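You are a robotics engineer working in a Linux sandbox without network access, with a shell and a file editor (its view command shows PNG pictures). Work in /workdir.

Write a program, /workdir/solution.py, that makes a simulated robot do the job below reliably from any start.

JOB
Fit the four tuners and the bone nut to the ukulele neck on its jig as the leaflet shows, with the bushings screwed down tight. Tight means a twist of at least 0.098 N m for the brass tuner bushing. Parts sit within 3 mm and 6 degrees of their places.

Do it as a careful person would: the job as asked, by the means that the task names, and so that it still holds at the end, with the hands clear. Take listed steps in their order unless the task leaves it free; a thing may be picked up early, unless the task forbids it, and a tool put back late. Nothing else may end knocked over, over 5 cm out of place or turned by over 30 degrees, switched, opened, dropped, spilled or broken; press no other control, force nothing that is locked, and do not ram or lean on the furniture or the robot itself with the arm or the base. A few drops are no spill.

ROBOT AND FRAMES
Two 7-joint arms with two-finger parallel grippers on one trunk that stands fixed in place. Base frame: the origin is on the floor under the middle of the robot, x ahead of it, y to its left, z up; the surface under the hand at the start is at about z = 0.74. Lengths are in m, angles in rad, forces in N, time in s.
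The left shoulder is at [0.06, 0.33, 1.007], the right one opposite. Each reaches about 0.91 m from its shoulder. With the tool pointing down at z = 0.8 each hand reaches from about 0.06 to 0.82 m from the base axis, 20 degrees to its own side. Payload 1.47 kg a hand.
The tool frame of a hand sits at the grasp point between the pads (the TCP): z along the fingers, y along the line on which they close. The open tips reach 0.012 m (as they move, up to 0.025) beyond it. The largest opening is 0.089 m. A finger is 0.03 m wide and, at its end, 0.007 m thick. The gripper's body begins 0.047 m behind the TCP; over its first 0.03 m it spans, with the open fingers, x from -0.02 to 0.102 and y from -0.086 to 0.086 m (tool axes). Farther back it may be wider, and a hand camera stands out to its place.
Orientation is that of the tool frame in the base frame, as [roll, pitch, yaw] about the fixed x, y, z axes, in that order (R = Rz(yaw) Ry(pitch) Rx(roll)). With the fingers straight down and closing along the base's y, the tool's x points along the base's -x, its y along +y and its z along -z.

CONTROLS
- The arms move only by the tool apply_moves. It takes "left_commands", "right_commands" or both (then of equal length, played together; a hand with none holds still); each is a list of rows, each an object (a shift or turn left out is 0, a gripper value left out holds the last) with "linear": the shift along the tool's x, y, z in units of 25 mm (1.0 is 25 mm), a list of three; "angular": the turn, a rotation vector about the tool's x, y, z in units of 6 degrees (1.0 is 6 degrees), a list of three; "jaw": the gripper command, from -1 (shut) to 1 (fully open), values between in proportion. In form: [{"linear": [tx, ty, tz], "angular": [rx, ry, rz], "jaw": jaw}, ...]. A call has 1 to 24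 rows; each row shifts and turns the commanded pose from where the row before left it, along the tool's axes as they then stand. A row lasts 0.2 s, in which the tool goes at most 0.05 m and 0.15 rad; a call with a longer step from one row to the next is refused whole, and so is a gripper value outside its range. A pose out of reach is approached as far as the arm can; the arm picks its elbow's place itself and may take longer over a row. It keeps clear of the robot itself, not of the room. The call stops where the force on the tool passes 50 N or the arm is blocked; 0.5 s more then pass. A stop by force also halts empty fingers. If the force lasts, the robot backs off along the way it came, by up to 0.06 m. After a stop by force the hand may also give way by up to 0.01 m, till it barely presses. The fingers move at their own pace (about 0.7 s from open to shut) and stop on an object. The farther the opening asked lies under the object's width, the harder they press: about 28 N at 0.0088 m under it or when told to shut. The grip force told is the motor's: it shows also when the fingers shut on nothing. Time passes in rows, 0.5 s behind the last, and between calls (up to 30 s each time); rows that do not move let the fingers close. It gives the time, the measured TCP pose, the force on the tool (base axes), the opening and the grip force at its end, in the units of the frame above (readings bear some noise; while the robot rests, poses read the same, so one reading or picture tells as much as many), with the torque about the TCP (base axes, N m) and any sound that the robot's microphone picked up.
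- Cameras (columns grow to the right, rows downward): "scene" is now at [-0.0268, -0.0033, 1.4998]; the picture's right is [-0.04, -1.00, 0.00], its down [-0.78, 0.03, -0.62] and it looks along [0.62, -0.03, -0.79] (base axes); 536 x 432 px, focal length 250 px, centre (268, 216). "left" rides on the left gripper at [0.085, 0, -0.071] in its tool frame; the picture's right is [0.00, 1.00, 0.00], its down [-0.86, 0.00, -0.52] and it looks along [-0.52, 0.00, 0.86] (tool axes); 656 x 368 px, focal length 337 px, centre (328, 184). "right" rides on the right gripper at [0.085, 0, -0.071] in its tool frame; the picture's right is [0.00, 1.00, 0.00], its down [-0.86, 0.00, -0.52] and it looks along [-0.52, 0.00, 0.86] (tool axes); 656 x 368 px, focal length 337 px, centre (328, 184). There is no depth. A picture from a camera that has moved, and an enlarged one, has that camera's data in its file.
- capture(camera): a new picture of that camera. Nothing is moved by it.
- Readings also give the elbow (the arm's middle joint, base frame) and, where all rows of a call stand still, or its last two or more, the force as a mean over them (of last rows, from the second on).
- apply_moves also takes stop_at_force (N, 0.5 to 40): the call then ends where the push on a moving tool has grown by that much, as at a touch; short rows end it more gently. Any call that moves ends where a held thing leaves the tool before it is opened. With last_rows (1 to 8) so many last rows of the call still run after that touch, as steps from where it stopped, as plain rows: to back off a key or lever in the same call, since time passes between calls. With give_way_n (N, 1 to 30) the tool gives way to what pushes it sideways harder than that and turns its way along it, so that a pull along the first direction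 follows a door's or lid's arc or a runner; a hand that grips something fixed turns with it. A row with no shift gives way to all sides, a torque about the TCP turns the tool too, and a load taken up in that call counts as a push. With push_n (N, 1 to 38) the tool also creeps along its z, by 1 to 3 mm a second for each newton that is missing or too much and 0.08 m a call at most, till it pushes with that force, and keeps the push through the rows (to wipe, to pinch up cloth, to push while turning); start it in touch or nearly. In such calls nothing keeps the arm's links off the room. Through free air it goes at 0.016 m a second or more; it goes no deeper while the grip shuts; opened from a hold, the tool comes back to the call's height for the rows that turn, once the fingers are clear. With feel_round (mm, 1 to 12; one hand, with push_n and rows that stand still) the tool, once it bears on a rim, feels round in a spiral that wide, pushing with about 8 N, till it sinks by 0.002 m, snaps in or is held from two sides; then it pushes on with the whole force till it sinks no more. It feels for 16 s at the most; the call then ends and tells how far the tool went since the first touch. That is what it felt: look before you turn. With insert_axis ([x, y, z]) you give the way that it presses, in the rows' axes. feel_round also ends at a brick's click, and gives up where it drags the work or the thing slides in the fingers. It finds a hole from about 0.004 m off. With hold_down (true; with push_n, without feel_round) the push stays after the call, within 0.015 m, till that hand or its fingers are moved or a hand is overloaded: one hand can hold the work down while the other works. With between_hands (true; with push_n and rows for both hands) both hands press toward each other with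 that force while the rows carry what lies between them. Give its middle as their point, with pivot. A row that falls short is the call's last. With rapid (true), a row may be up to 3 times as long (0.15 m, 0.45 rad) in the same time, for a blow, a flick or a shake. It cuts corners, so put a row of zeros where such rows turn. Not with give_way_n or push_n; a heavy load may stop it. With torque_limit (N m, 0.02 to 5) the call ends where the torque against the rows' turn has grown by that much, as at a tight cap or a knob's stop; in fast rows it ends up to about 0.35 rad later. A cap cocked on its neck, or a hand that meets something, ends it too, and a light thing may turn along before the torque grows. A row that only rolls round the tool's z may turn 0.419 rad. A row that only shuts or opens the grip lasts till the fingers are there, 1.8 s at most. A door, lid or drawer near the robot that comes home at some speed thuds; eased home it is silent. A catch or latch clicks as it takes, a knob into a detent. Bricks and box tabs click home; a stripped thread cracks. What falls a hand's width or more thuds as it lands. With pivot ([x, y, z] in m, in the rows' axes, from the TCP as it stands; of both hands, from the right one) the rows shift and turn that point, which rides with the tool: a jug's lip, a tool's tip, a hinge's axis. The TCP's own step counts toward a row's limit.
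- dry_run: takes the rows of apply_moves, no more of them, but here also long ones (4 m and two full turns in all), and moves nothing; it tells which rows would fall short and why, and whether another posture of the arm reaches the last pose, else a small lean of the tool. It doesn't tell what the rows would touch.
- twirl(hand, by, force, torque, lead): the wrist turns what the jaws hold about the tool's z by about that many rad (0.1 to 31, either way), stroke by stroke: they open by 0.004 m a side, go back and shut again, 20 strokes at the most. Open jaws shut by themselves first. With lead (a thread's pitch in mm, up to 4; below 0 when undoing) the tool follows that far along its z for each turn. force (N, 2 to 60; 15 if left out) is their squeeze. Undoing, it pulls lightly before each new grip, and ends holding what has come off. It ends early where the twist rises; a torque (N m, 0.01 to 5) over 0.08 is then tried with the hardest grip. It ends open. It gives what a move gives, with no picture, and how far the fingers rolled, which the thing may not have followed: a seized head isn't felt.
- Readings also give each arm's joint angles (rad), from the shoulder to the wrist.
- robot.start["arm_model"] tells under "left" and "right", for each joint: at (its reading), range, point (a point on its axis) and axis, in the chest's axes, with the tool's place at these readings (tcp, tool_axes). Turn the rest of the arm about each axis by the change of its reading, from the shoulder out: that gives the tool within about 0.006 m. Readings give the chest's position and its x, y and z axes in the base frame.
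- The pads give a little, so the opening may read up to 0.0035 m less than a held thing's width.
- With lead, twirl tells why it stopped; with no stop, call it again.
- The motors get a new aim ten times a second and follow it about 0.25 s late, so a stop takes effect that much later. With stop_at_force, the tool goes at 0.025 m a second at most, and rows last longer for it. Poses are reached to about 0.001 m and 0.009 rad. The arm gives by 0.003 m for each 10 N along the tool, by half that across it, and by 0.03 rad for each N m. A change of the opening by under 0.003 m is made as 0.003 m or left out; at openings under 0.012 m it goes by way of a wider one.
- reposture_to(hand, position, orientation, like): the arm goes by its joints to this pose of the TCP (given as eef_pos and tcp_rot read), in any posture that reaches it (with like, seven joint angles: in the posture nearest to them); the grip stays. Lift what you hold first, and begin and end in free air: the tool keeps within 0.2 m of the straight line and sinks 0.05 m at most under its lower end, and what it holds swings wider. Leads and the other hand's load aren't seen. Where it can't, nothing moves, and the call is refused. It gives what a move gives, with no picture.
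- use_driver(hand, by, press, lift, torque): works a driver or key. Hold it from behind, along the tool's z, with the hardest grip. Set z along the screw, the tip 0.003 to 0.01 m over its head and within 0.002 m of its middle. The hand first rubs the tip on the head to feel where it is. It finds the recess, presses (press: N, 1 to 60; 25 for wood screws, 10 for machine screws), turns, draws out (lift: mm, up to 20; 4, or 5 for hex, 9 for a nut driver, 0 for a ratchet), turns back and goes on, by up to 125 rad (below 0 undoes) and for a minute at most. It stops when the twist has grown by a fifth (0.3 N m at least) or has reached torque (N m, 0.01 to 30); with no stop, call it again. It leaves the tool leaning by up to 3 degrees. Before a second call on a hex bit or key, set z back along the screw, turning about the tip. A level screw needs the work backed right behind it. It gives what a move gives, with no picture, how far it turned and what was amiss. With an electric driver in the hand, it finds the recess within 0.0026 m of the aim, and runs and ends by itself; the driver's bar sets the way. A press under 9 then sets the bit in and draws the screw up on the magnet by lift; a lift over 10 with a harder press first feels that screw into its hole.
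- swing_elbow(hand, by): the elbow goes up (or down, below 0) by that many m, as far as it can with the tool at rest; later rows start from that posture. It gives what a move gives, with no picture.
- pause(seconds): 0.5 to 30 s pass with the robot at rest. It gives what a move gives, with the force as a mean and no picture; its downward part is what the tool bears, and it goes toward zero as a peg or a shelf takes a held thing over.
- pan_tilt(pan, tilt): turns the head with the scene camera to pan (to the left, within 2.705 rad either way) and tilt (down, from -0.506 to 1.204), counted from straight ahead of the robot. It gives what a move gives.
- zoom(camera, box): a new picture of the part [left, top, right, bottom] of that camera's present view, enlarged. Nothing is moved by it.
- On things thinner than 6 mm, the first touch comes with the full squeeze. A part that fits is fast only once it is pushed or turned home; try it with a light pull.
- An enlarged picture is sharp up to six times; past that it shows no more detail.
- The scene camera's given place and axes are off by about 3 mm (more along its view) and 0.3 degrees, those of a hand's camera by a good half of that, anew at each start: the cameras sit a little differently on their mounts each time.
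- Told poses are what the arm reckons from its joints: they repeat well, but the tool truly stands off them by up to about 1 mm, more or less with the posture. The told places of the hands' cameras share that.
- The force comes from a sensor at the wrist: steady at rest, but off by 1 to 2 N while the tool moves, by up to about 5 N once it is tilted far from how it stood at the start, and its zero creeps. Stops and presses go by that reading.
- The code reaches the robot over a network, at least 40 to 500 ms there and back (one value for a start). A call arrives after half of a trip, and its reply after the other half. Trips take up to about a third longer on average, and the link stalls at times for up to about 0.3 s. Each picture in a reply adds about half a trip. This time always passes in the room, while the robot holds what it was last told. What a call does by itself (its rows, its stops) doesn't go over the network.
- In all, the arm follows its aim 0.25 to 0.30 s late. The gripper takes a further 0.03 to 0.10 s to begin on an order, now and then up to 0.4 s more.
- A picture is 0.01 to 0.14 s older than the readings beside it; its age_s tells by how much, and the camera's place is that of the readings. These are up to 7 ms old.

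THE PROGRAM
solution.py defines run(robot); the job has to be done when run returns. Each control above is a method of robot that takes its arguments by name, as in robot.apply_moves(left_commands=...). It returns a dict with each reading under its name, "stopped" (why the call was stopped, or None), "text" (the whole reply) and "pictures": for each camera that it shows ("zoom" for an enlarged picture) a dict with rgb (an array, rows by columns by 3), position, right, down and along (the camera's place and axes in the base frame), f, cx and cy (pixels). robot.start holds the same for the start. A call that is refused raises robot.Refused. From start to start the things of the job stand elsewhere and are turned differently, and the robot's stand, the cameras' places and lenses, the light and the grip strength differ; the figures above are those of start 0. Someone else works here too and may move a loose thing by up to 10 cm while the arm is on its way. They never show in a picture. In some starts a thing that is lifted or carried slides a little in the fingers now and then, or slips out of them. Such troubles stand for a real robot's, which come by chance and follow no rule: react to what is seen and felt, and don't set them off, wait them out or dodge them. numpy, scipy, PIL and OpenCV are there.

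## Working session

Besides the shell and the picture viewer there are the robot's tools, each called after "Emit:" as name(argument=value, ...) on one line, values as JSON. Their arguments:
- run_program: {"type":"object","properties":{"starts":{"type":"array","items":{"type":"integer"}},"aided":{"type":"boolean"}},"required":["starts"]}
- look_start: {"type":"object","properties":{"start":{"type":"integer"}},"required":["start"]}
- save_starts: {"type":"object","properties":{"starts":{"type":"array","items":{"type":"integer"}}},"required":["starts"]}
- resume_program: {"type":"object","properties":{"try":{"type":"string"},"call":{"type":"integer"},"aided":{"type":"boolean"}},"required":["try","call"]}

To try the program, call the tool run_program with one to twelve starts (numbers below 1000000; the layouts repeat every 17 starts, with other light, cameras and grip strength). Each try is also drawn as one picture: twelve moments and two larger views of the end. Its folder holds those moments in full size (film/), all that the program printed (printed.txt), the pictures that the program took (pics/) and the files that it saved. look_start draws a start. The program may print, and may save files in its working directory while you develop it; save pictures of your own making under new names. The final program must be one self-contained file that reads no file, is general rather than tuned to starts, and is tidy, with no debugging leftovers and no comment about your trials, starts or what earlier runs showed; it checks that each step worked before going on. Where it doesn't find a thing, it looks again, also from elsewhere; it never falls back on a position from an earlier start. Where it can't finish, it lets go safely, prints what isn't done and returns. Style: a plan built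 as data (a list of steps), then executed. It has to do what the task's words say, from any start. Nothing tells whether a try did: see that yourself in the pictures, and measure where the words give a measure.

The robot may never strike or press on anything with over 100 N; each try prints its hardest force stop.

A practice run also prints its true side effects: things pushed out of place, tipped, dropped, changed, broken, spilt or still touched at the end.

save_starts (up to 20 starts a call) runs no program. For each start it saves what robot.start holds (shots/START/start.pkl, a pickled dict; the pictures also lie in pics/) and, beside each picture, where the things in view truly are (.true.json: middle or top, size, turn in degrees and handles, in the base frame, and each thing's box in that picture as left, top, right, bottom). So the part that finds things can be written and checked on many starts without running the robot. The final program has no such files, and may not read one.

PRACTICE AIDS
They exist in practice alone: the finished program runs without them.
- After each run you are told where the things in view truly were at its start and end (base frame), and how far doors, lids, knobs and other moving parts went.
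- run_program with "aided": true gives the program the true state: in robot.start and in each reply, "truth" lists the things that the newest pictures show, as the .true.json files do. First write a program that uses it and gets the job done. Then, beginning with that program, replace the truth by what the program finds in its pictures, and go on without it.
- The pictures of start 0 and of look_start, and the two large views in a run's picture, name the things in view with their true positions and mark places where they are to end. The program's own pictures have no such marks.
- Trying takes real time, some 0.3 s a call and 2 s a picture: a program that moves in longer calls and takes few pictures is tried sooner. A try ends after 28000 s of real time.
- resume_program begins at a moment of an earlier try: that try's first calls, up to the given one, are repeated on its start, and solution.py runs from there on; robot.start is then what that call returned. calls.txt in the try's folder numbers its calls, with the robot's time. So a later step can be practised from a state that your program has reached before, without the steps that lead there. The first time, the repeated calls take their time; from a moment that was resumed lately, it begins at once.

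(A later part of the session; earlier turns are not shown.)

```bash
cd /workdir; cat src/a_geom.py src/d_arm.py; cat dev/dbg.py dev/x2.py
```

```text
"""Fit four tuners, their bushings and the bone nut to a ukulele neck on its jig.

The hand cameras find each thing by matching a model of its edges to their pictures. The job is a
list of steps (PLAN, at the end); each step has an action and a check, and is tried again from a
fresh look when its check fails. Lengths are in mm, angles in rad, and poses are 4 x 4 matrices in
the base frame unless told otherwise.
"""
from collections import Counter, namedtuple
from dataclasses import dataclass
from functools import cache, lru_cache
from itertools import product

import cv2
import numpy as np
from numpy.linalg import inv, norm
from numpy.lib.stride_tricks import sliding_window_view
from scipy import ndimage
from scipy.spatial.transform import Rotation


class Trouble(Exception):
    """Something did not go as meant; the step is tried again."""


# ---------------------------------------------------------------- geometry

X, Y, Z = np.eye(3)
PI = np.pi
DEG = PI / 180


def rot(vector):
    return cv2.Rodrigues(np.array(vector, float))[0]


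def rotvec(matrix):
    return Rotation.from_matrix(matrix[:3, :3]).as_rotvec()


def frame(place=(0, 0, 0), axes=np.eye(3)):
    pose = np.eye(4)
    pose[:3, :3], pose[:3, 3] = axes, place
    return pose


def upright(place, yaw=0.0):
    return frame(place, rot(yaw * Z))


def raised(pose, height):
    return frame(height * Z) @ pose


def turned(vector, about=(0, 0, 0)):
    """The motion that turns by a rotation vector about a point."""
    axes = rot(vector)
    return frame(about - axes @ about, axes)


def moved(pose, points):
    return np.asarray(points, float) @ pose[:3, :3].T + pose[:3, 3]


def unit(vectors):
    return np.asarray(vectors, float) / np.maximum(norm(vectors, axis=-1, keepdims=True), 1e-12)


def dot(a, b):
    return (a * b).sum(-1)


def wrap(angle, period=2 * PI):
    return (angle + period / 2) % period - period / 2


def heading(vector):
    return np.arctan2(vector[1], vector[0])


def swing(a, b):
    """The shortest rotation vector that takes direction a to direction b."""
    axis = np.cross(a, b)
    return unit(axis) * np.arctan2(norm(axis), a @ b)


def tilt(pose):
    return np.arccos(np.clip(pose[2, 2], -1, 1))


def apart(a, b):
    """Distance and angle between two poses."""
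    return norm(a[:3, 3] - b[:3, 3]), norm(rotvec(inv(a) @ b))


def grid(*ranges):
    return np.stack(np.meshgrid(*ranges, indexing='ij'), -1).reshape(-1, len(ranges)).astype(float)


# ---------------------------------------------------------------- an arm with its hand and camera

DOWN = np.diag([-1.0, 1.0, -1.0])
CAMERA_LEAN = 0.5435
CAMERA = frame((85, 0, -71), rot(-CAMERA_LEAN * Y) @ rot(PI / 2 * Z))
PICTURE, FOCAL = np.array([656, 368]), 337
WIDE_OPEN = 89.0
TABLE = 740.0


def tool(place, yaw=0.0, pitch=0.0):
    """A pose with the fingers down; at yaw 0 the camera is on the robot's side of them, and
    a pitch above 0 raises it."""
    return frame(place, rot(yaw * Z) @ rot(pitch * Y) @ DOWN)


def lookout(target, distance, bearing, lean, aside=0.0):
    """The tool's pose from which its camera looks along a bearing at a target, leaning from straight down."""
    pose = tool((0, 0, 0), bearing, CAMERA_LEAN - lean)
    return frame(target - moved(pose @ CAMERA, (-aside, 0, distance))) @ pose


def lean_and_yaw(pose):
    lean = swing(-Z, pose[:3, 2])
    return lean, heading((rot(-lean) @ pose[:3, :3] @ DOWN)[:, 0])


def line(start, goal, step=40.0, turn=None):
    """Poses on the straight way between two poses; turn is the change of yaw, if not the shortest."""
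    (lean0, yaw0), (lean1, yaw1) = lean_and_yaw(start), lean_and_yaw(goal)
    turn, way = wrap(yaw1 - yaw0) if turn is None else turn, (goal - start)[:3, 3]
    count = int(max(norm(way) / step, (abs(turn) + norm(lean1 - lean0)) / 0.13)) + 1
    return [frame(start[:3, 3] + way * u, rot(lean0 + (lean1 - lean0) * u) @ rot((yaw0 + turn * u) * Z) @ DOWN)
            for u in np.arange(1, count + 1) / count]


class Arm:
    def __init__(self, robot, side, readings):
        self.robot, self.side, self.readings = robot, side, readings
        self.sign = 1 if side == 'left' else -1
        model = robot.start['arm_model'][side]
        chest = frame(np.multiply(readings['chest position'], 1000), np.array(readings['chest axes']).T)
        self.rest_angles, self.limits = np.array(model['at']), np.array(model['range'])
        self.rest_points = moved(chest, np.multiply(model['point'], 1000))
        self.rest_axes = unit(np.array(model['axis']) @ chest[:3, :3].T)
        self.rest_pose = chest @ frame(np.multiply(model['tcp'], 1000), rot(rotvec(np.array(model['tool_axes']).T)))
        self.shoulder = self.rest_points[0]
        self.home = tool((330, 430 * self.sign, 1020), self.sign * PI / 2)
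        self.mount = CAMERA
        self.aim = self.pose
        self.load = None
        self.parked = self.still = self.cramped = False

    def read(self, name):
        return np.array(self.readings[f'{self.side}_{name}'], float)

    @property
    def pose(self):
        return frame(self.read('eef_pos') * 1000, Rotation.from_euler('xyz', self.read('tcp_rot')).as_matrix())

    @property
    def angles(self):
        return self.read('joint angles')

    @property
    def opening(self):
        return float(self.read('grip_width')) * 1000

    def forward(self, angles):
        """The tool's pose, and a point and the axis of each joint."""
        chain, points, axes = np.eye(4), [], []
        for change, point, axis in zip(angles - self.rest_angles, self.rest_points, self.rest_axes):
            points.append(moved(chain, point))
            axes.append(chain[:3, :3] @ axis)
            chain = chain @ turned(change * axis, point)
        return chain @ self.rest_pose, np.array(points), np.array(axes)

    def solve(self, goal):
        """Joint angles for a pose with the elbow straight up, or None if it is out of easy reach."""
        if norm(goal[:3, 3] - 250 * goal[:3, 2] - self.shoulder) > 800:
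            return None
        bearing = heading(goal[:3, 3] - 250 * goal[:3, 2] - self.shoulder)
        roll = wrap(self.sign * (lean_and_yaw(goal)[1] - bearing) - PI)
        angles, free = np.array([-self.sign * bearing, 0.1, 0, 1.6, 0, 1.0, roll]), [0, 1, 3, 4, 5, 6]
        for _ in range(25):
            pose, points, axes = self.forward(angles)
            error = np.r_[(goal[:3, 3] - pose[:3, 3]) / 300, rotvec(goal @ inv(pose))]
            if abs(error).max() < 1e-3:
                angles[6] = wrap(angles[6])
                inside = (angles > self.limits[:, 0] + 0.08) & (angles < self.limits[:, 1] - 0.08)
                easy = angles[3] < 2.8 and abs(angles[4]) < 1.7 and angles[5] > 0.25
                return angles if inside.all() and easy and points[:6, 2].min() > TABLE + 85 else None
            rates = np.c_[np.cross(axes, pose[:3, 3] - points) / 300, axes][free]
            step = np.linalg.solve(rates @ rates.T + 1e-3 * np.eye(6), rates @ error)
            angles[free] += step / max(1, abs(step).max() / 0.4)
        return None

    def reaches(self, *poses):
        return all(self.solve(pose) is not None for pose in poses)

    def call(self, name, **arguments):
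        reply = getattr(self.robot, name)(**arguments)
        self.readings.update(reply)
        self.parked, self.still = False, name == 'pause'
        return reply

    def rest(self):
        if not self.still:
            self.call('pause', seconds=0.5)

    def play(self, poses, opening=None, **options):
        """Send the tool through poses; tells whether a touch stopped it. Where the arm stops or falls
        short, later moves count from where it is."""
        jaw = {} if opening is None else {'jaw': float(np.clip(2 * opening / WIDE_OPEN - 1, -1, 1))}
        while poses:
            start, batch, poses = self.aim, poses[:24], poses[24:]
            steps = [inv(before) @ pose for before, pose in zip([start, *batch], batch)]
            rows = [{'linear': (step[:3, 3] / 25).tolist(), 'angular': (rotvec(step) / (6 * DEG)).tolist(), **jaw}
                    for step in steps]
            stopped = self.call('apply_moves', **{self.side + '_commands': rows}, **options)['stopped'] or ''
            self.aim, error = batch[-1], (self.pose - batch[-1])[:3, 3]
            if "row's line" in stopped:
                way = unit((self.aim - start)[:3, 3])
                self.aim = frame(way * (way @ error)) @ self.aim
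            elif 'push_n' in options and not stopped:
                self.aim = raised(self.aim, error[2])
            elif stopped or norm(error) > 8:
                self.aim = self.pose
                poses[:1] = line(self.aim, poses[0]) if poses else []
            if self.load and opening is None and self.opening < max(self.load.width - 3, 1):
                self.load = self.load._replace(width=self.opening)
                raise Trouble(f'the {self.load.thing.kind.name} slipped in the fingers')
            if stopped and not options:
                self.cramped = True
                raise Trouble(f'the {self.side} arm was stopped: {stopped}')
            if stopped:
                return True
        return False

    def wrist_turn(self, goal):
        """The change of yaw to a goal, the way round that the wrist allows."""
        turn, angles = wrap(lean_and_yaw(goal)[1] - lean_and_yaw(self.aim)[1]), self.solve(goal)
        if angles is None:
            return turn
        return turn + 2 * PI * round((self.sign * (angles[6] - self.angles[6]) - turn) / (2 * PI))

    def move(self, goal, step=40.0, **options):
        return self.play(line(self.aim, goal, step), **options)

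    def shift(self, way, step=40.0, **options):
        return self.move(frame(way) @ self.aim, step, **options)

    def settle(self, goal):
        """Move to a goal nearby and take out what the arm falls short by."""
        self.move(goal, 10)
        for _ in range(2):
            self.rest()
            error = (goal - self.pose)[:3, 3]
            if norm(error) > 0.5:
                self.shift(error)

    def set_opening(self, opening):
        if abs(opening - self.opening) > 1.5:
            self.play([self.aim], opening)

    def straighten(self, goal):
        """Go to a pose in free air by the joints, so that the elbow ends straight up."""
        self.call('reposture_to', hand=self.side, position=(goal[:3, 3] / 1000).tolist(),
                  orientation=Rotation.from_matrix(goal[:3, :3]).as_euler('xyz').tolist(),
                  like=self.solve(goal).tolist())
        self.aim, self.cramped = goal, False

    def look(self, point, width):
        """An enlarged picture round a point, about that wide there."""
        self.rest()
        camera = self.pose @ self.mount
        local = moved(inv(camera), point)
        half = PICTURE / 2 * np.clip(width * FOCAL / local[2] / PICTURE[1], 1 / 6, 1)
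        middle = np.clip(PICTURE / 2 + FOCAL * local[:2] / local[2], half, PICTURE - half)
        reply = self.robot.zoom(camera=self.side, box=np.r_[middle - half, middle + half].tolist())
        return View(self.side, reply['pictures']['zoom'], camera, [(fingers(self.opening), self.pose)])

    def calibrate(self):
        """Find how the camera sits on the hand from the outlines of the fingers."""
        sights = []
        for opening, places in [(WIDE_OPEN, [(0, -48, 0), (0, 48, 0)]), (20, [(0, 0, 12)])]:
            self.set_opening(opening)
            for place in places:
                view = self.look(moved(self.pose, place), 48)
                view.own = []
                sights.append((view, fingers(self.opening + (0.3 if opening < WIDE_OPEN else 0))))
        match = fit(sights, self.pose, (3, 3, 3), (0.004,) * 3, reach=5, outline_only=True)
        if match.score > 0.55:
            self.mount = inv(match.pose) @ self.pose @ self.mount
        return match.score > 0.55
import json, sys, time
from PIL import Image
np.set_printoptions(suppress=True, precision=2, linewidth=170)
def six(T): return str(np.r_[T[:3, 3].round(1), (rotvec(T) / DEG).round(1)].tolist()).replace(' ', '')
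def where(T): return f"{T[:3,3].round(1)} yaw {heading(T[:3,0])/DEG:.0f} tilt {tilt(T)/DEG:.0f}"
N = {'pic': 0, 'call': 0, 't0': time.time(), 'clock': 0}
LOG = open('log.txt', 'w', buffering=1)
def log(*a): print(*a, file=LOG)
_look, _call, _fit, _attempt, _take, _examine, _lower = Arm.look, Arm.call, fit, attempt, Bench.take, Bench.examine, Job.lower
def look(self, point, width, *a, **k):
    v = _look(self, point, width, *a, **k); N['pic'] += 1; N['call'] += 1
    v.name = f"p{N['pic']:03d}"
    Image.fromarray(v.rgb).save(v.name + '.png', compress_level=1)
    json.dump(dict(pose=v.pose.tolist(), tool=self.pose.tolist(), f=v.focal, cx=v.centre[0] + .5, cy=v.centre[1] + .5, width=self.opening, side=self.side), open(v.name + '.json', 'w'))
    log('      pic', v.name)
    return v
def call(self, name, **k):
    r = _call(self, name, **k); N['call'] += 1; N['clock'] = r.get('clock')
    opts = {a: b for a, b in k.items() if 'commands' not in a and a not in ('like', 'position', 'orientation', 'seconds', 'hand')}
    e = self.pose[:3, 3] - self.aim[:3, 3]; ln, yw = lean_and_yaw(self.pose)
    log(f"{'   !' if r['stopped'] or opts else '      '}#{N['call']} {self.side[0]} {name[:5]} {opts or ''} at {self.pose[:3,3].round(1)} yaw {yw/DEG:.0f} lean {norm(ln)/DEG:.0f} e {e.round(1)} w {self.opening:.1f} F {self.read('force').round(1)} q{self.angles[[2,4,5]].round(1)}", r['stopped'] or '')
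    if name == 'twirl' or 'feel_round' in opts: log('   !  ', {a: b for a, b in r.items() if not a.startswith(('left', 'right', 'chest', 'head', 'text', 'pict', 'truth', 'stopped'))}, self.read('torque'))
    for l in r['text'].splitlines():
        if any(w in l.lower() for w in ('sound', 'heard', 'crack', 'thud', 'click')): log('   ! sound', l[:150])
    return r
def fit(sights, guess, *a, **k):
    m = _fit(sights, guess, *a, **k); f = sys._getframe(1)
    if f.f_code.co_name == 'fit_level': f = f.f_back
    name = f.f_code.co_name
    if name not in ('detect', '<genexpr>', '<listcomp>') and (name != 'register' or len(sights) > 3):
        log(f"    fit {name} {','.join(getattr(v, 'name', '') for v, _ in sights[:2])} {m.score:.2f} n{m.count} d{six(inv(guess) @ m.pose)} -> {where(m.pose)}")
    return m
import pickle
def keep(job):
    if job is not None and job.jig is not None and N.setdefault('kept', 0) < 8:
        N['kept'] += 1; log('  state', N['kept'])
        pickle.dump((job.jig, None if job.clutter is None else np.uint8(np.clip(job.clutter - TABLE, 0, 255)), [(t.kind.name, t.pose, t.fixed) for t in job.things]), open(f"state{N['kept']}.pkl", 'wb'))
def attempt(robot, name, action, *a):
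    log(f"STEP {name} (real {time.time()-N['t0']:.0f}s, clock {N['clock']})")
    def act(*a):
        try: action(*a)
        except Exception as e: log('  TROUBLE', repr(e)); keep(a[0] if a else None); raise
    return _attempt(robot, name, act, *a)
def take(self, arm, thing, grasp):
    H = inv(grasp.pose) @ thing.pose; c = moved(H, grasp.grip.patch.mean(0))
    log(f"  take {thing.kind.name} {where(thing.pose)} by {arm.side} cost {grasp.cost:.1f} w {grasp.grip.width} o {grasp.opening} lean {norm(lean_and_yaw(grasp.pose)[0])/DEG:.0f} off {c[0]:.0f} bite {fingertip(grasp.grip.width)-c[2]:.1f} then {grasp.sequel}")
    return _take(self, arm, thing, grasp)
def examine(self, thing, *a):
    before = thing.middle; r = _examine(self, thing, *a)
    log(f"  examine {thing.kind.name} {before.round()} -> {r} {thing.middle.round(1)} yaw {heading(thing.pose[:3,0])/DEG:.0f} tilt {tilt(thing.pose)/DEG:.0f}")
    return r
def lower(self, arm, goal, *a):
    r = _lower(self, arm, goal, *a); log(f"  lower {r:.1f} {six(inv(goal) @ arm.pose @ arm.load.held)}"); return r
_gauge, _detect = Job.gauge, detect
def gauge(self, *a):
    r = _gauge(self, *a); log(f"  gauge {r:.2f}"); return r
def detect(views, kind, *a):
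    t = time.process_time(); r = _detect(views, kind, *a)
    log(f"    detect {kind.name} {time.process_time()-t:.1f}s", [round(m.score, 2) for m in r[:6]]); return r
Arm.look, Arm.call, Bench.take, Bench.examine, Job.lower, Job.gauge = look, call, take, examine, lower, gauge
_rub = Job.rub
def rub(self, arm, goal, *a):
    r = _rub(self, arm, goal, *a); log(f"  lower rub {r:.1f} {six(inv(goal) @ arm.pose @ arm.load.held)}"); return r
Job.rub = rub
P = {'nut': np.eye(4)}
_lower2 = Job.lower
def lower2(self, arm, goal, *a):
    return _lower2(self, arm, goal @ P.get(arm.load.thing.kind.name, np.eye(4)), *a)
Job.lower = lower2
def go(robot, job, plan, limit=5):
    tries = Counter()
    def open_steps():
        return (step for step in plan if job.jig is None and step.arguments or not step.is_done(job, *step.arguments))
    while (step := next(open_steps(), None)) and tries[step.name] < limit:
        tries[step.name] += 1
        attempt(robot, step.name, step.action, job, *step.arguments)
    return step is None
def run(robot):
    rng = np.random.default_rng(int(np.asarray(robot.start['pictures']['scene']['rgb']).sum()))
    job = Job(robot)
    if not go(robot, job, PLAN[:9]): return
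    state = {'done': 0, 'old': []}
    def drop(job, kind):
        fresh = [t for t in job.loose(kind) if t not in state['old']]
        thing = fresh[0] if fresh else job.next_loose(kind)
        if kind is BUSHING_KIND and state['old'] and not fresh and len(job.of_kind(kind)) < 4:
            log('  MISSING bushing')
        goals = [raised(s, 1.2) for s in job.nut_seats()] if kind is NUT_KIND else [job.neck.pose @ upright((*HOLES[0], THREAD_START), t) for t in np.arange(4) * PI / 6]
        arm, goal = job.fetch(thing, goals)
        spot = moved(job.jig, (rng.uniform(-45, 45), rng.uniform(-160, 50) if kind is NUT_KIND else rng.uniform(-90, 50), 0))
        a = rng.uniform(0, 2 * PI); way = np.array([np.cos(a), np.sin(a), 0])
        pose = level_hold(goal, arm.load.held); pose[:3, 3] = spot - 25 * way; pose[2, 3] = TRAVEL_LEVEL + 31
        job.travel(arm, pose)
        log('  DROP', kind.name, (spot - job.jig[:3, 3]).round(), way.round(1))
        arm.load = None; state['done'] += 1
        arm.play(line(arm.aim, frame(70 * way) @ arm.aim, 36), 30)
        arm.rest()
        try:
            seen = {}
            for cam in (arm.side, 'scene'):
                tr = robot.capture(camera=cam).get('truth')
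                log('      truth', cam, json.dumps(tr, default=str)[:6000])
        except Exception as e: log('  truth failed', repr(e))
        job.things.remove(thing); state['old'] = list(job.things); job.surveyed = False
    for kind in (NUT_KIND, BUSHING_KIND):
        for i in range(4):
            n = state['done']
            ok = go(robot, job, [*PLAN[:3], Step(f'drop {kind.name} {i}', drop, lambda job, kind: state['done'] > n, (kind,))], 4)
            if not ok: print('gave up', kind.name, i); break
            go(robot, job, PLAN[:3])
            new = [t for t in job.of_kind(kind) if t not in state['old']]
            log('  FOUND', [((t.middle - job.jig[:3, 3]).round().tolist(), round(tilt(t.pose) / DEG)) for t in new])
            if not new: print('not found', kind.name, i); break
    if job.loose(BUSHING_KIND):
        n = state['done']
        def last(job):
            fresh = [t for t in job.loose(BUSHING_KIND) if t not in state['old']]
            if fresh: job.carry_aside(fresh[0])
            state['done'] += 1
        if not go(robot, job, [*PLAN[:3], Step('last bushing', last, lambda job: state['done'] > n)], 4): print('gave up last bushing')
    for i in range(2):
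        if not job.of_kind(NUT_KIND): break
        job.of_kind(NUT_KIND)[0].fixed = False
        P['nut'] = upright((rng.choice([-2.5, 2.5]), rng.normal(0, .6), 0), rng.normal(0, .5) * DEG); log('  PERT nut', six(P['nut']))
        if not go(robot, job, [*PLAN[:3], PLAN[-2]], 4): print('gave up nut fit'); break
    job.hands_clear()
```

```bash
cd /workdir; cat dev/lg.sh dev/ov.sh; ls runs | tail -12; grep -nE "STEP|TROUBLE|fit refit|fit fit_tuner|fit register|examine" runs/023_start6*/log.txt | cut -c1-170 | head -70
```

```text
#!/bin/bash
# lg.sh run from-pattern lines [extra grep -v]
grep -v "^      " runs/$1/log.txt | sed -n "/$2/,\$p" | grep -v "fit recognise\|fit at_rest\|fit examine\|stop_at_force': [3456]}\|${4:-zzzz}" | sed 's/stopped in row.*hand): the force on the tool changed.*/TOUCH/; s/ -> \[.*tilt [0-9]*$//; s/np.float64//g' | cut -c1-200 | head -${3:-60}
#!/bin/bash
# overview of a run: steps, takes, troubles
grep -n "^STEP\|^  take\|TROUB\|examine.*False\|gauge [0-9]*\.[0-9]*$\|  lower" runs/$1/log.txt | grep -v "let go" | sed 's/ (real.*//; s/Trouble(//; s/ yaw [-0-9]*//; s/  */ /g; s/^\([0-9]*\):STEP/\1 S/' | awk '{k=$0; sub(/^[0-9]+/,"",k); if(k!=p1&&k!=p2)print; p2=p1; p1=k}' | sed -n "${2:-1},${3:-200}p" | cut -c1-135
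022_start112
022_start113
022_start115
022_start99
023_start11
023_start14
023_start15
023_start2
023_start3
023_start6
023_start8
023_start9
1:STEP set up the hand cameras (real 0s, clock 0)
22:STEP find the jig and the parts (real 12s, clock 23.1)
62:    fit register p009,p010 0.41 n3198 d[-1.7,-0.7,-0.0,0.0,-0.0,0.2] -> [664.9  46.9 758. ] yaw 0 tilt 0
70:    fit examine p021,p022 0.66 n964 d[1.1,0.8,0.8,0.6,-0.5,-0.4] -> [546.4  47.3 768.2] yaw -0 tilt 0
72:  examine neck [545.  35. 777.] -> True [546.3  35.5 777.3] yaw -0 tilt 0
80:    fit examine p023,p024 0.62 n707 d[-0.3,-0.5,-1.5,-0.2,-0.0,0.0] -> [ 754.8 -302.8  739.3] yaw -4 tilt 1
83:  examine tuner [ 756. -289.  761.] -> True [ 755.7 -289.3  759.8] yaw -4 tilt 0
90:    fit examine p025,p026 0.53 n632 d[0.1,0.3,-2.1,0.2,-0.9,0.5] -> [ 632.  -132.2  756.5] yaw 5 tilt 1
93:  examine tuner [ 631. -119.  779.] -> True [ 631.  -118.7  777.8] yaw 4 tilt 0
100:    fit examine p027,p028 0.53 n693 d[0.4,0.7,-0.8,-0.2,-0.9,0.1] -> [ 457.8 -154.9  739.5] yaw -4 tilt 0
103:  examine tuner [ 459. -142.  761.] -> True [ 458.8 -141.4  759.8] yaw -4 tilt 0
110:    fit examine p029,p030 0.50 n635 d[-0.3,0.6,-1.9,0.8,0.5,-0.5] -> [603.    3.9 756.3] yaw -115 tilt 1
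113:  examine tuner [615.  -2. 778.] -> True [615.4  -1.8 777.8] yaw -115 tilt 0
121:    fit examine p031,p032 0.85 n493 d[0.6,-0.6,-0.7,-2.8,-3.9,-0.2] -> [ 671.2 -139.6  757.6] yaw 39 tilt 2
124:  examine bushing [ 671. -139.  764.] -> True [ 671.  -139.6  763.7] yaw 39 tilt 0
131:    fit examine p033,p034 0.84 n519 d[0.1,-0.4,-0.5,-1.2,-2.3,0.7] -> [ 673.1 -184.7  758.1] yaw 55 tilt 2
134:  examine bushing [ 673. -184.  764.] -> True [ 672.8 -184.8  763.7] yaw -4 tilt 0
141:    fit examine p035,p036 0.86 n514 d[0.7,-1.1,0.2,-0.9,-1.4,-1.2] -> [628.4  51.6 758. ] yaw 40 tilt 2
144:  examine bushing [627.  52. 763.] -> True [628.1  51.4 763.7] yaw 40 tilt 0
151:    fit examine p037,p038 0.82 n512 d[0.2,-1.0,-0.5,-0.2,0.2,-0.7] -> [731.  -34.7 757.4] yaw 19 tilt 2
154:  examine bushing [730. -34. 764.] -> True [730.8 -34.7 763.7] yaw 19 tilt 0
162:    fit examine p039,p040 0.36 n402 d[1.3,-0.5,-2.0,25.3,-1.0,0.4] -> [ 556.1 -379.1  742.5] yaw 90 tilt 116
170:    fit examine p041,p042 0.48 n402 d[2.6,-3.6,-0.6,-7.6,-1.0,1.9] -> [ 557.5 -377.9  739.3] yaw 90 tilt 83
172:  examine nut [ 564. -380.  743.] -> False [ 563.6 -380.3  742.9] yaw 91 tilt 91
179:    fit examine p043,p044 0.67 n312 d[0.2,-3.2,-1.5,-13.8,0.1,-0.8] -> [ 663.1 -292.1  757. ] yaw 166 tilt 1
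182:  examine nut [ 663. -294.  764.] -> True [ 663.  -292.3  763.4] yaw 166 tilt 0
183:STEP clear the neck's place on the jig (real 344s, clock 241.7)
210:    fit examine p046,p047 0.54 n712 d[-0.2,-0.7,-1.1,0.1,0.5,-0.5] -> [422.5 -31.2 738.7] yaw -120 tilt 0
213:  examine tuner [435. -38. 760.] -> True [434.4 -38.1 759.8] yaw -120 tilt 0
242:    fit examine p049,p050 0.83 n513 d[-0.3,-0.1,-0.2,-0.2,2.0,0.0] -> [451.4  22.9 739.5] yaw -149 tilt 2
245:  examine bushing [451.  23. 745.] -> True [451.3  22.8 745.7] yaw 31 tilt 0
274:    fit examine p052,p053 0.85 n514 d[-0.2,-0.4,0.0,-1.2,1.5,-0.2] -> [390.  -98.7 739.5] yaw 120 tilt 2
277:  examine bushing [390. -99. 745.] -> True [389.8 -98.6 745.7] yaw 120 tilt 0
306:    fit examine p055,p056 0.83 n516 d[-0.3,-0.1,-0.7,-1.6,2.2,-0.1] -> [393.8  20.3 739.5] yaw -120 tilt 2
309:  examine bushing [394.  20. 746.] -> True [393.8  20.1 745.7] yaw -120 tilt 0
337:    fit examine p058,p059 0.78 n380 d[-0.2,-0.7,-0.1,-1.1,1.2,-0.5] -> [ 392.5 -159.2  739.7] yaw -150 tilt 1
340:  examine nut [ 393. -160.  745.] -> True [ 392.5 -159.4  745.4] yaw -150 tilt 0
341:STEP stand tuner 1 in its pocket (real 507s, clock 486.2)
361:    fit refit_jig p061 0.62 n338 d[0.5,-0.3,0.0,-0.0,-0.0,-0.0] -> [665.4  46.5 758. ] yaw 0 tilt 0
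373:    fit fit_tuner p062 0.62 n319 d[0.4,0.9,-0.0,-0.0,-0.0,-0.2] -> [683.9  23.2 758. ] yaw -90 tilt 0
374:STEP stand tuner 2 in its pocket (real 528s, clock 528.9)
397:    fit refit_jig p064 0.50 n290 d[-1.3,0.0,0.0,0.0,0.0,-0.0] -> [664.   46.5 758. ] yaw 0 tilt 0
411:    fit fit_tuner p065 0.61 n317 d[0.9,0.5,0.0,0.0,0.0,0.2] -> [682.   68.7 758. ] yaw -90 tilt 0
412:STEP clear the neck's place on the jig (real 553s, clock 578.2)
440:    fit examine p067,p068 0.56 n709 d[0.2,-0.4,-0.6,-0.1,-0.2,0.4] -> [429.  -25.7 739.5] yaw -165 tilt 0
443:  examine tuner [433. -39. 760.] -> True [432.8 -38.9 759.8] yaw -165 tilt 0
444:STEP stand tuner 1 in its pocket (real 588s, clock 624.6)
465:    fit refit_jig p070 0.45 n292 d[0.2,-0.2,0.0,-0.0,-0.0,-0.0] -> [664.2  46.3 758. ] yaw 0 tilt 0
477:    fit fit_tuner p071 0.59 n319 d[0.3,0.5,-0.0,-0.0,-0.0,-0.4] -> [682.3  23.1 758. ] yaw -90 tilt 0
478:STEP stand tuner 3 in its pocket (real 609s, clock 665.8)
501:    fit refit_jig p073 0.59 n258 d[2.7,-0.4,-0.0,-0.0,0.0,-0.0] -> [667.   45.9 758. ] yaw 0 tilt 0
515:    fit fit_tuner p074 0.63 n320 d[0.5,0.8,0.0,0.0,-0.0,-0.0] -> [648.7  23.4 758. ] yaw 90 tilt 0
516:STEP clear the neck's place on the jig (real 635s, clock 714.9)
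543:    fit examine p076,p077 0.58 n704 d[0.3,-0.4,0.5,-0.0,-0.5,-0.0] -> [445.4 -28.4 740.8] yaw 150 tilt 0
546:  examine tuner [439. -41. 760.] -> True [438.5 -40.2 759.9] yaw 150 tilt 0
572:    fit examine p079,p080 0.55 n707 d[0.2,0.3,-0.4,0.3,0.1,-0.1] -> [ 459.2 -106.8  739.7] yaw 150 tilt 0
575:  examine tuner [ 453. -119.  760.] -> True [ 452.5 -118.6  759.9] yaw 150 tilt 0
576:STEP stand tuner 1 in its pocket (real 698s, clock 814.5)
597:    fit refit_jig p082 0.57 n315 d[-2.8,0.3,0.0,-0.0,-0.0,0.0] -> [664.2  46.2 758. ] yaw 0 tilt 0
619:    fit fit_tuner p083 0.60 n322 d[0.0,0.3,-0.0,-0.0,0.0,0.2] -> [682.1  23.2 758. ] yaw -90 tilt 0
620:STEP stand tuner 2 in its pocket (real 726s, clock 869.7)
641:    fit refit_jig p085 0.48 n235 d[-0.5,0.3,0.0,-0.0,-0.0,-0.0] -> [663.7  46.5 758. ] yaw 0 tilt 0
655:    fit fit_tuner p086 0.60 n320 d[-0.4,0.6,-0.0,-0.0,-0.0,-0.2] -> [681.7  70.  758. ] yaw -90 tilt 0
656:STEP clear the neck's place on the jig (real 748s, clock 914.8)
683:    fit examine p088,p089 0.58 n690 d[0.2,0.0,-1.1,0.1,0.3,0.1] -> [448.  -38.7 739.1] yaw 90 tilt 0
686:  examine tuner [434. -39. 760.] -> True [434.5 -38.8 759.8] yaw 91 tilt 0
687:STEP stand tuner 3 in its pocket (real 779s, clock 958.8)
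709:    fit refit_jig p091 0.58 n280 d[1.3,-0.7,-0.0,-0.0,0.0,-0.0] -> [665.   45.8 758. ] yaw 0 tilt 0
723:    fit fit_tuner p092 0.65 n320 d[0.3,0.3,0.0,0.0,-0.0,-0.4] -> [647.2  23.1 758. ] yaw 90 tilt 0
724:STEP stand tuner 4 in its pocket (real 801s, clock 1005.1)
```

```bash
cd /workdir; for s in 8 14 15; do echo "=== $s"; grep -nE "STEP|TROUBLE|DROP|FOUND|  take|examine [a-z]* \[|push_n': 3" runs/023_start$s/log.txt | sed -n '/drop nut 0/,$p' | sed 's/ (real.*//; s/np.float64//g' | cut -c1-150 | head -64; done
```

```text
=== 8
490:STEP drop nut 0
491:  take nut [ 679.7 -193.6  758. ] yaw 93 tilt 0 by right cost 9.8 w 6 o 14 lean 0 off -0 bite 1.7 then None
510:  DROP nut [  12. -133.   -0.] [-0.7  0.7  0. ]
515:STEP find the jig and the parts
565:  examine nut [ 513. -281.  744.] -> False [ 513.4 -280.6  743.9] yaw 92 tilt 88
582:  examine nut [ 489. -280.  744.] -> False [ 489.4 -280.4  744.2] yaw 91 tilt 84
592:  examine nut [730.  -2. 746.] -> True [729.4  -1.4 745.4] yaw 172 tilt 0
593:  FOUND [([114.0, -148.0, -13.0], 0)]
594:STEP drop nut 1
595:  take nut [729.4  -1.4 740. ] yaw 172 tilt 0 by left cost 4.8 w 6 o 14 lean 5 off -0 bite 5.5 then [-0.09 27.67]
628:  examine nut [401.  60. 746.] -> True [399.8  60.2 745.4] yaw 150 tilt 0
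629:  take nut [399.8  60.2 740. ] yaw 150 tilt 0 by left cost 9.8 w 6 o 14 lean 0 off 0 bite 1.8 then None
646:  DROP nut [ -0. -16.  -0.] [-1.   0.3  0. ]
651:STEP find the jig and the parts
698:  examine nut [ 513. -280.  744.] -> False [ 513.3 -280.5  743.9] yaw 92 tilt 86
708:  examine nut [646. 100. 767.] -> True [645.7  99.3 767. ] yaw -123 tilt 13
709:  FOUND [([31.0, -48.0, 9.0], 13)]
710:STEP drop nut 2
720:  examine nut [646.  99. 767.] -> True [645.5  99.1 766.9] yaw 57 tilt 13
721:  TROUBLE Trouble('the nut lies where no hand can grip it')
723:STEP drop nut 2
730:   !#546 l apply {'push_n': 3} at [680.6  95.2 787.6] yaw 0 lean 0 e [17.1 -9.9 -9.2] w 0.0 F [-0.1 -1.   0.5] q[ 0.3 -0.3  1. ] 
741:  examine nut [654.  94. 767.] -> True [653.6  94.7 761.2] yaw 63 tilt 88
742:  TROUBLE Trouble('the nut lies where no hand can grip it')
744:STEP drop nut 2
752:   !#561 l apply {'push_n': 3} at [688.4  91.9 781.8] yaw -0 lean 0 e [27.9 -0.7 -5.9] w 0.0 F [-3.8 -1.1  4.3] q[ 0.3 -0.3  1. ] 
763:  examine nut [669.  95. 761.] -> True [653.4  94.8 761.4] yaw 62 tilt 89
764:  TROUBLE Trouble('the nut lies where no hand can grip it')
766:STEP drop nut 2
774:   !#576 l apply {'push_n': 3} at [687.6  92.7 781.8] yaw 0 lean 0 e [27.1  0.4 -6.2] w 0.0 F [-5.  -0.1  5.4] q[ 0.3 -0.3  1. ] 
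785:  examine nut [668.  95. 761.] -> True [653.3  94.7 761.3] yaw 62 tilt 89
786:  TROUBLE Trouble('the nut lies where no hand can grip it')
788:STEP drop bushing 0
789:  take bushing [677.8  35.3 758. ] yaw 36 tilt 0 by left cost 9.0 w 12 o 20 lean 0 off -0 bite 2.5 then None
806:  DROP bushing [ 10. -61.  -0.] [-0.  1.  0.]
811:STEP find the jig and the parts
850:  examine bushing [623.  61. 795.] -> True [622.1  60.2 794.7] yaw -0 tilt 0
851:  FOUND [([7.0, -87.0, 37.0], 0)]
852:STEP drop bushing 1
853:  take bushing [622.1  60.2 789. ] yaw -0 tilt 0 by left cost 8.0 w 12 o 20 lean 0 off -0 bite 2.5 then None
870:  DROP bushing [42. -7. -0.] [0.5 0.9 0. ]
875:STEP find the jig and the parts
915:  examine bushing [651. 111. 768.] -> True [651.1 110.6 768.9] yaw -166 tilt 50
916:  FOUND [([36.0, -36.0, 11.0], 50)]
917:STEP drop bushing 2
927:  examine bushing [651. 111. 769.] -> True [651.1 110.4 768.9] yaw -167 tilt 49
928:  TROUBLE Trouble('the bushing lies where no hand can grip it')
930:STEP drop bushing 2
931:  take bushing [646.8 110.9 765.1] yaw -167 tilt 49 by left cost 21.9 w 13 o 21 lean 11 off -13 bite 2.5 then [ 0.87 33.43]
961:  examine bushing [400.  62. 747.] -> True [399.8  62.  745.7] yaw -60 tilt 0
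962:  take bushing [399.8  62.  740. ] yaw -60 tilt 0 by left cost 8.0 w 12 o 20 lean 0 off -0 bite 2.5 then None
980:  DROP bushing [-23. -67.  -0.] [-0.2 -1.   0. ]
985:STEP find the jig and the parts
1024:  examine bushing [596.  96. 789.] -> True [595.7  95.7 788.3] yaw -1 tilt 0
1025:  FOUND [([-20.0, -51.0, 30.0], 0)]
1026:STEP drop bushing 3
1027:  take bushing [595.7  95.7 782.6] yaw -1 tilt 0 by left cost 9.3 w 12 o 20 lean 0 off 0 bite 2.5 then None
1046:  DROP bushing [ -4. -54.  -0.] [ 1.  -0.2  0. ]
1051:STEP find the jig and the parts
1092:  examine bushing [566.  83. 765.] -> True [566.5  82.9 765.1] yaw 117 tilt 102
1093:  FOUND [([-49.0, -64.0, 7.0], 102)]
1094:STEP last bushing
1095:  take bushing [561.5  80.4 766.3] yaw 117 tilt 102 by left cost 36.8 w 15 o 23 lean 5 off -6 bite 4.7 then [ 1.22 23.42]
1125:  examine bushing [385.  81. 750.] -> True [385.5  73.8 747.2] yaw -5 tilt 98
=== 14
589:STEP drop nut 0
590:  take nut [ 680.9 -236.   758. ] yaw 80 tilt 0 by right cost 9.8 w 6 o 14 lean 0 off 0 bite 1.8 then None
608:  TROUBLE Trouble('the right arm fell short of a pose')
610:STEP have the hands empty
627:  examine nut [386.  12. 745.] -> True [385.8  11.5 745.4] yaw 60 tilt 0
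628:STEP drop nut 0
629:  take nut [385.8  11.5 740. ] yaw 60 tilt 0 by right cost 9.8 w 6 o 14 lean 0 off 0 bite 1.7 then None
648:  DROP nut [ 11. -49.  -0.] [-0.6  0.8  0. ]
653:STEP find the jig and the parts
692:  examine nut [704.  39. 744.] -> True [703.1  38.6 741.7] yaw 90 tilt 74
693:  FOUND [([88.0, -59.0, -16.0], 74)]
694:STEP drop nut 1
704:  examine nut [703.  39. 742.] -> True [703.1  38.6 741.5] yaw 90 tilt 73
705:  TROUBLE Trouble('the nut lies where no hand can grip it')
707:STEP drop nut 1
715:   !#531 l apply {'push_n': 3} at [703.6   9.5 770.5] yaw 90 lean 0 e [  0.5 -30.2  -0.1] w 0.0 F [-0.3  0.9  2.2] q[ 0.3 -0.3  1.3] 
727:  examine nut [703.  24. 741.] -> True [705.3   9.3 743.9] yaw 89 tilt 86
728:  TROUBLE Trouble('the nut lies where no hand can grip it')
730:STEP drop nut 1
731:  take nut [710.7   9.2 743.5] yaw 89 tilt 86 by left cost 42.5 w 36 o 44 lean 5 off 6 bite 1.0 then [-0.09 27.16]
748:  TROUBLE Trouble('the nut slipped in the fingers')
750:STEP have the hands empty
751:  TROUBLE Trouble('the nut has fallen')
753:STEP find the jig and the parts
793:  examine nut [502. -44. 761.] -> True [503.1 -44.1 761.2] yaw -3 tilt 89
794:STEP drop nut 1
795:  take nut [503.4 -38.7 761.1] yaw -3 tilt 89 by right cost 18.5 w 36 o 44 lean 0 off -10 bite 1.0 then [ 1.22 23.18]
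825:  examine nut [382. -86. 747.] -> True [382.  -88.8 745.4] yaw 0 tilt 0
826:  take nut [382.  -88.8 740. ] yaw 0 tilt 0 by right cost 9.8 w 6 o 14 lean 0 off -0 bite 1.8 then None
843:  DROP nut [  3. -18.  -0.] [0.2 1.  0. ]
848:STEP find the jig and the parts
897:  examine nut [ 513. -330.  744.] -> False [ 512.7 -329.6  743.7] yaw 92 tilt 86
907:  examine nut [612.  61. 789.] -> True [611.8  60.5 788. ] yaw 0 tilt 0
908:  FOUND [([-3.0, -37.0, 30.0], 0)]
909:STEP drop nut 2
910:  take nut [611.8  60.5 782.6] yaw 0 tilt 0 by right cost 10.9 w 36 o 44 lean 10 off -10 bite 4.0 then [ 0.09 26.83]
941:  examine nut [385.  14. 747.] -> True [385.   13.1 745.4] yaw 150 tilt 0
942:  take nut [385.   13.1 740. ] yaw 150 tilt 0 by right cost 9.8 w 6 o 14 lean 0 off -0 bite 1.8 then None
958:  TROUBLE Trouble('the right arm fell short of a pose')
960:STEP have the hands empty
965:  TROUBLE Trouble('the nut slipped in the fingers')
966:STEP have the hands empty
967:  TROUBLE Trouble('the nut has fallen')
968:STEP find the jig and the parts
1018:  examine nut [ 513. -330.  744.] -> False [ 512.8 -330.   743.9] yaw 92 tilt 86
1035:  examine nut [ 489. -330.  744.] -> False [ 488.5 -329.9  743.7] yaw 91 tilt 84
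1044:  examine nut [ 611. -133.  800.] -> False [ 610.6 -133.4  799.5] yaw -5 tilt 96
1053:  examine nut [ 611. -145.  799.] -> False [ 610.9 -145.2  799. ] yaw -1 tilt 92
1062:  examine nut [ 611. -121.  799.] -> False [ 611.2 -120.8  798.7] yaw -6 tilt 97
1102:  examine nut [617.  32. 794.] -> False [617.5  32.1 794.4] yaw 0 tilt 2
1111:  examine nut [ 603. -177.  797.] -> False [ 603.5 -176.5  796.7] yaw 178 tilt 99
1120:  examine nut [ 622. -132.  797.] -> False [ 622.5 -131.8  796.9] yaw 2 tilt 88
1129:  examine nut [447. 140. 750.] -> False [447.2 140.5 750.2] yaw -8 tilt 105
1140:  examine nut [ 634. -181.  788.] -> False [ 633.8 -181.2  787.7] yaw -165 tilt 52
1172:  examine nut [ 418. -372.  745.] -> True [ 419.2 -371.   745.4] yaw 21 tilt 0
1173:STEP drop nut 2
1174:  take nut [ 419.2 -371.   740. ] yaw 21 tilt 0 by right cost 9.8 w 6 o 14 lean 0 off -0 bite 1.8 then None
1191:  TROUBLE Trouble('the right arm fell short of a pose')
1192:STEP have the hands empty
1209:  examine nut [385.  13. 747.] -> True [384.6  12.6 745.4] yaw -120 tilt 0
1210:STEP drop nut 2
1211:  take nut [384.6  12.6 740. ] yaw -120 tilt 0 by right cost 9.8 w 6 o 14 lean 0 off -0 bite 1.7 then None
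1227:  TROUBLE Trouble('the nut slipped in the fingers')
1228:STEP have the hands empty
=== 15
635:STEP drop nut 0
636:  take nut [685.  -62.4 758. ] yaw 42 tilt 0 by right cost 9.8 w 6 o 14 lean 0 off -0 bite 1.7 then None
658:  DROP nut [ 23. -48.   0.] [ 0.5 -0.9  0. ]
663:STEP find the jig and the parts
701:  examine nut [625.  62. 780.] -> True [619.8  64.1 785.8] yaw 167 tilt 89
702:  FOUND [([5.0, -33.0, 28.0], 89)]
703:STEP drop nut 1
704:  take nut [621.1  69.4 785.7] yaw 167 tilt 89 by left cost 55.7 w 38 o 46 lean 10 off 11 bite 3.2 then [-0.09 27.04]
731:  examine nut [386.  11. 744.] -> True [386.   10.5 743.2] yaw 60 tilt 88
732:  take nut [390.6   7.8 743. ] yaw 60 tilt 88 by right cost 17.8 w 36 o 44 lean 0 off -10 bite 1.0 then [ 1.22 23.18]
764:  examine nut [ 402. -128.  747.] -> True [ 399.9 -125.6  745.4] yaw 30 tilt 0
765:  take nut [ 399.9 -125.6  740. ] yaw 30 tilt 0 by left cost 9.8 w 6 o 14 lean 0 off -0 bite 1.8 then None
785:  DROP nut [  -1. -150.    0.] [-0.  1.  0.]
790:STEP find the jig and the parts
835:  examine nut [ 513. -330.  743.] -> False [ 513.  -329.9  743.4] yaw 91 tilt 91
852:  examine nut [ 489. -330.  744.] -> False [ 489.2 -329.9  743.8] yaw 90 tilt 83
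861:  examine nut [ 616. -120.  800.] -> False [ 616.  -120.4  800.3] yaw -176 tilt 83
870:  examine nut [612. -66. 797.] -> False [611.9 -65.7 797.4] yaw -8 tilt 24
879:  examine nut [ 609. -134.  802.] -> False [ 609.  -134.1  802.4] yaw -6 tilt 85
919:  examine nut [617.  33. 792.] -> False [617.2  32.8 791.9] yaw 0 tilt 6
928:  examine nut [ 621. -131.  797.] -> False [ 621.4 -131.2  797. ] yaw 2 tilt 87
937:  examine nut [651.  92. 765.] -> False [651.4  92.3 765.2] yaw -99 tilt 88
946:  examine nut [ 608. -118.  801.] -> False [ 607.8 -118.2  800.6] yaw 1 tilt 90
957:  examine nut [ 634. -182.  787.] -> False [ 633.9 -182.3  787.2] yaw -169 tilt 52
988:  examine nut [ 600. -423.  758.] -> False [ 599.8 -423.3  757.9] yaw -14 tilt 92
998:  examine nut [ 582. -256.  745.] -> False [ 582.2 -256.1  745.3] yaw 2 tilt 14
1007:  examine nut [ 513. -381.  749.] -> False [ 512.6 -380.7  749. ] yaw -86 tilt 76
1016:  examine nut [ 489. -379.  745.] -> False [ 488.8 -379.2  745.1] yaw 89 tilt 24
1025:  examine nut [ 695. -381.  750.] -> False [ 695.4 -381.   750.2] yaw -91 tilt 12
1065:  examine nut [ 620. -197.  788.] -> False [ 619.9 -197.2  787.9] yaw -1 tilt 27
1074:  examine nut [ 620. -188.  788.] -> False [ 619.8 -188.2  788.1] yaw -1 tilt 27
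1083:  examine nut [ 512. -322.  743.] -> False [ 512.1 -321.9  743.3] yaw 90 tilt 85
1092:  examine nut [617.  34. 782.] -> False [617.   34.5 782.1] yaw -4 tilt 96
1101:  examine nut [ 487. -321.  751.] -> False [ 487.3 -321.1  751.5] yaw 91 tilt 89
1102:  FOUND []
1103:STEP drop bushing 0
1104:  take bushing [398.8  72.1 740. ] yaw 31 tilt 0 by right cost 8.0 w 12 o 20 lean 0 off 0 bite 2.5 then None
1118:  DROP bushing [-35.  19.   0.] [-0.3  0.9  0. ]
1123:STEP find the jig and the parts
1160:  examine bushing [592.  96. 788.] -> True [592.   95.6 788.3] yaw 53 tilt 0
1180:  examine nut [ 513. -330.  743.] -> False [ 513.1 -330.   743.4] yaw 91 tilt 89
1197:  examine nut [ 489. -323.  743.] -> False [ 489.1 -322.6  743. ] yaw 91 tilt 86
1214:  examine nut [ 488. -330.  746.] -> False [ 488.4 -330.2  746.4] yaw 88 tilt 86
1224:  examine nut [ 620. -187.  786.] -> True [ 624.7 -188.2  785.4] yaw 5 tilt 85
1225:  FOUND [([-23.0, -2.0, 30.0], 0)]
1226:STEP drop bushing 1
1227:  take bushing [592.   95.6 782.6] yaw 53 tilt 0 by left cost 9.2 w 12 o 20 lean 0 off -2 bite 2.5 then None
1243:  DROP bushing [-22. -36.  -0.] [0.7 0.8 0. ]
1248:STEP find the jig and the parts
1286:  examine bushing [543.  -2. 764.] -> True [542.9  -3.  763.9] yaw 175 tilt 179
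1287:  FOUND [([-72.0, -101.0, 6.0], 179)]
1288:STEP drop bushing 2
1289:  take bushing [543.   -3.  769.5] yaw 175 tilt 179 by right cost 69.3 w 15 o 23 lean 0 off -10 bite 5.5 then [ 1.22 24.07]
1304:  examine bushing [543.  -3. 764.] -> True [543.3  -2.7 763.9] yaw -142 tilt 178
1305:  TROUBLE Trouble('the bushing does not lie as was thought')
1307:STEP drop bushing 2
1308:  take bushing [543.2  -2.5 769.6] yaw -142 tilt 178 by right cost 69.1 w 15 o 23 lean 0 off -10 bite 5.5 then [ 1.22 23.93]
1339:  examine bushing [401.  92. 749.] -> True [399.   93.9 747.4] yaw -123 tilt 93
1340:  take bushing [396.2  98.8 747.6] yaw -123 tilt 93 by left cost 15.0 w 15 o 23 lean 4 off -11 bite 4.0 then [ 1.22 23.51]
1374:  examine bushing [386.  12. 747.] -> True [386.4   9.5 745.7] yaw 38 tilt 0
1375:  take bushing [386.4   9.5 740. ] yaw 38 tilt 0 by left cost 8.0 w 12 o 20 lean 0 off 0 bite 2.5 then None
1390:  DROP bushing [-41. -10.  -0.] [0.7 0.7 0. ]
1395:STEP find the jig and the parts
1433:  examine bushing [538.  65. 764.] -> True [538.5  64.9 764. ] yaw -172 tilt 177
```

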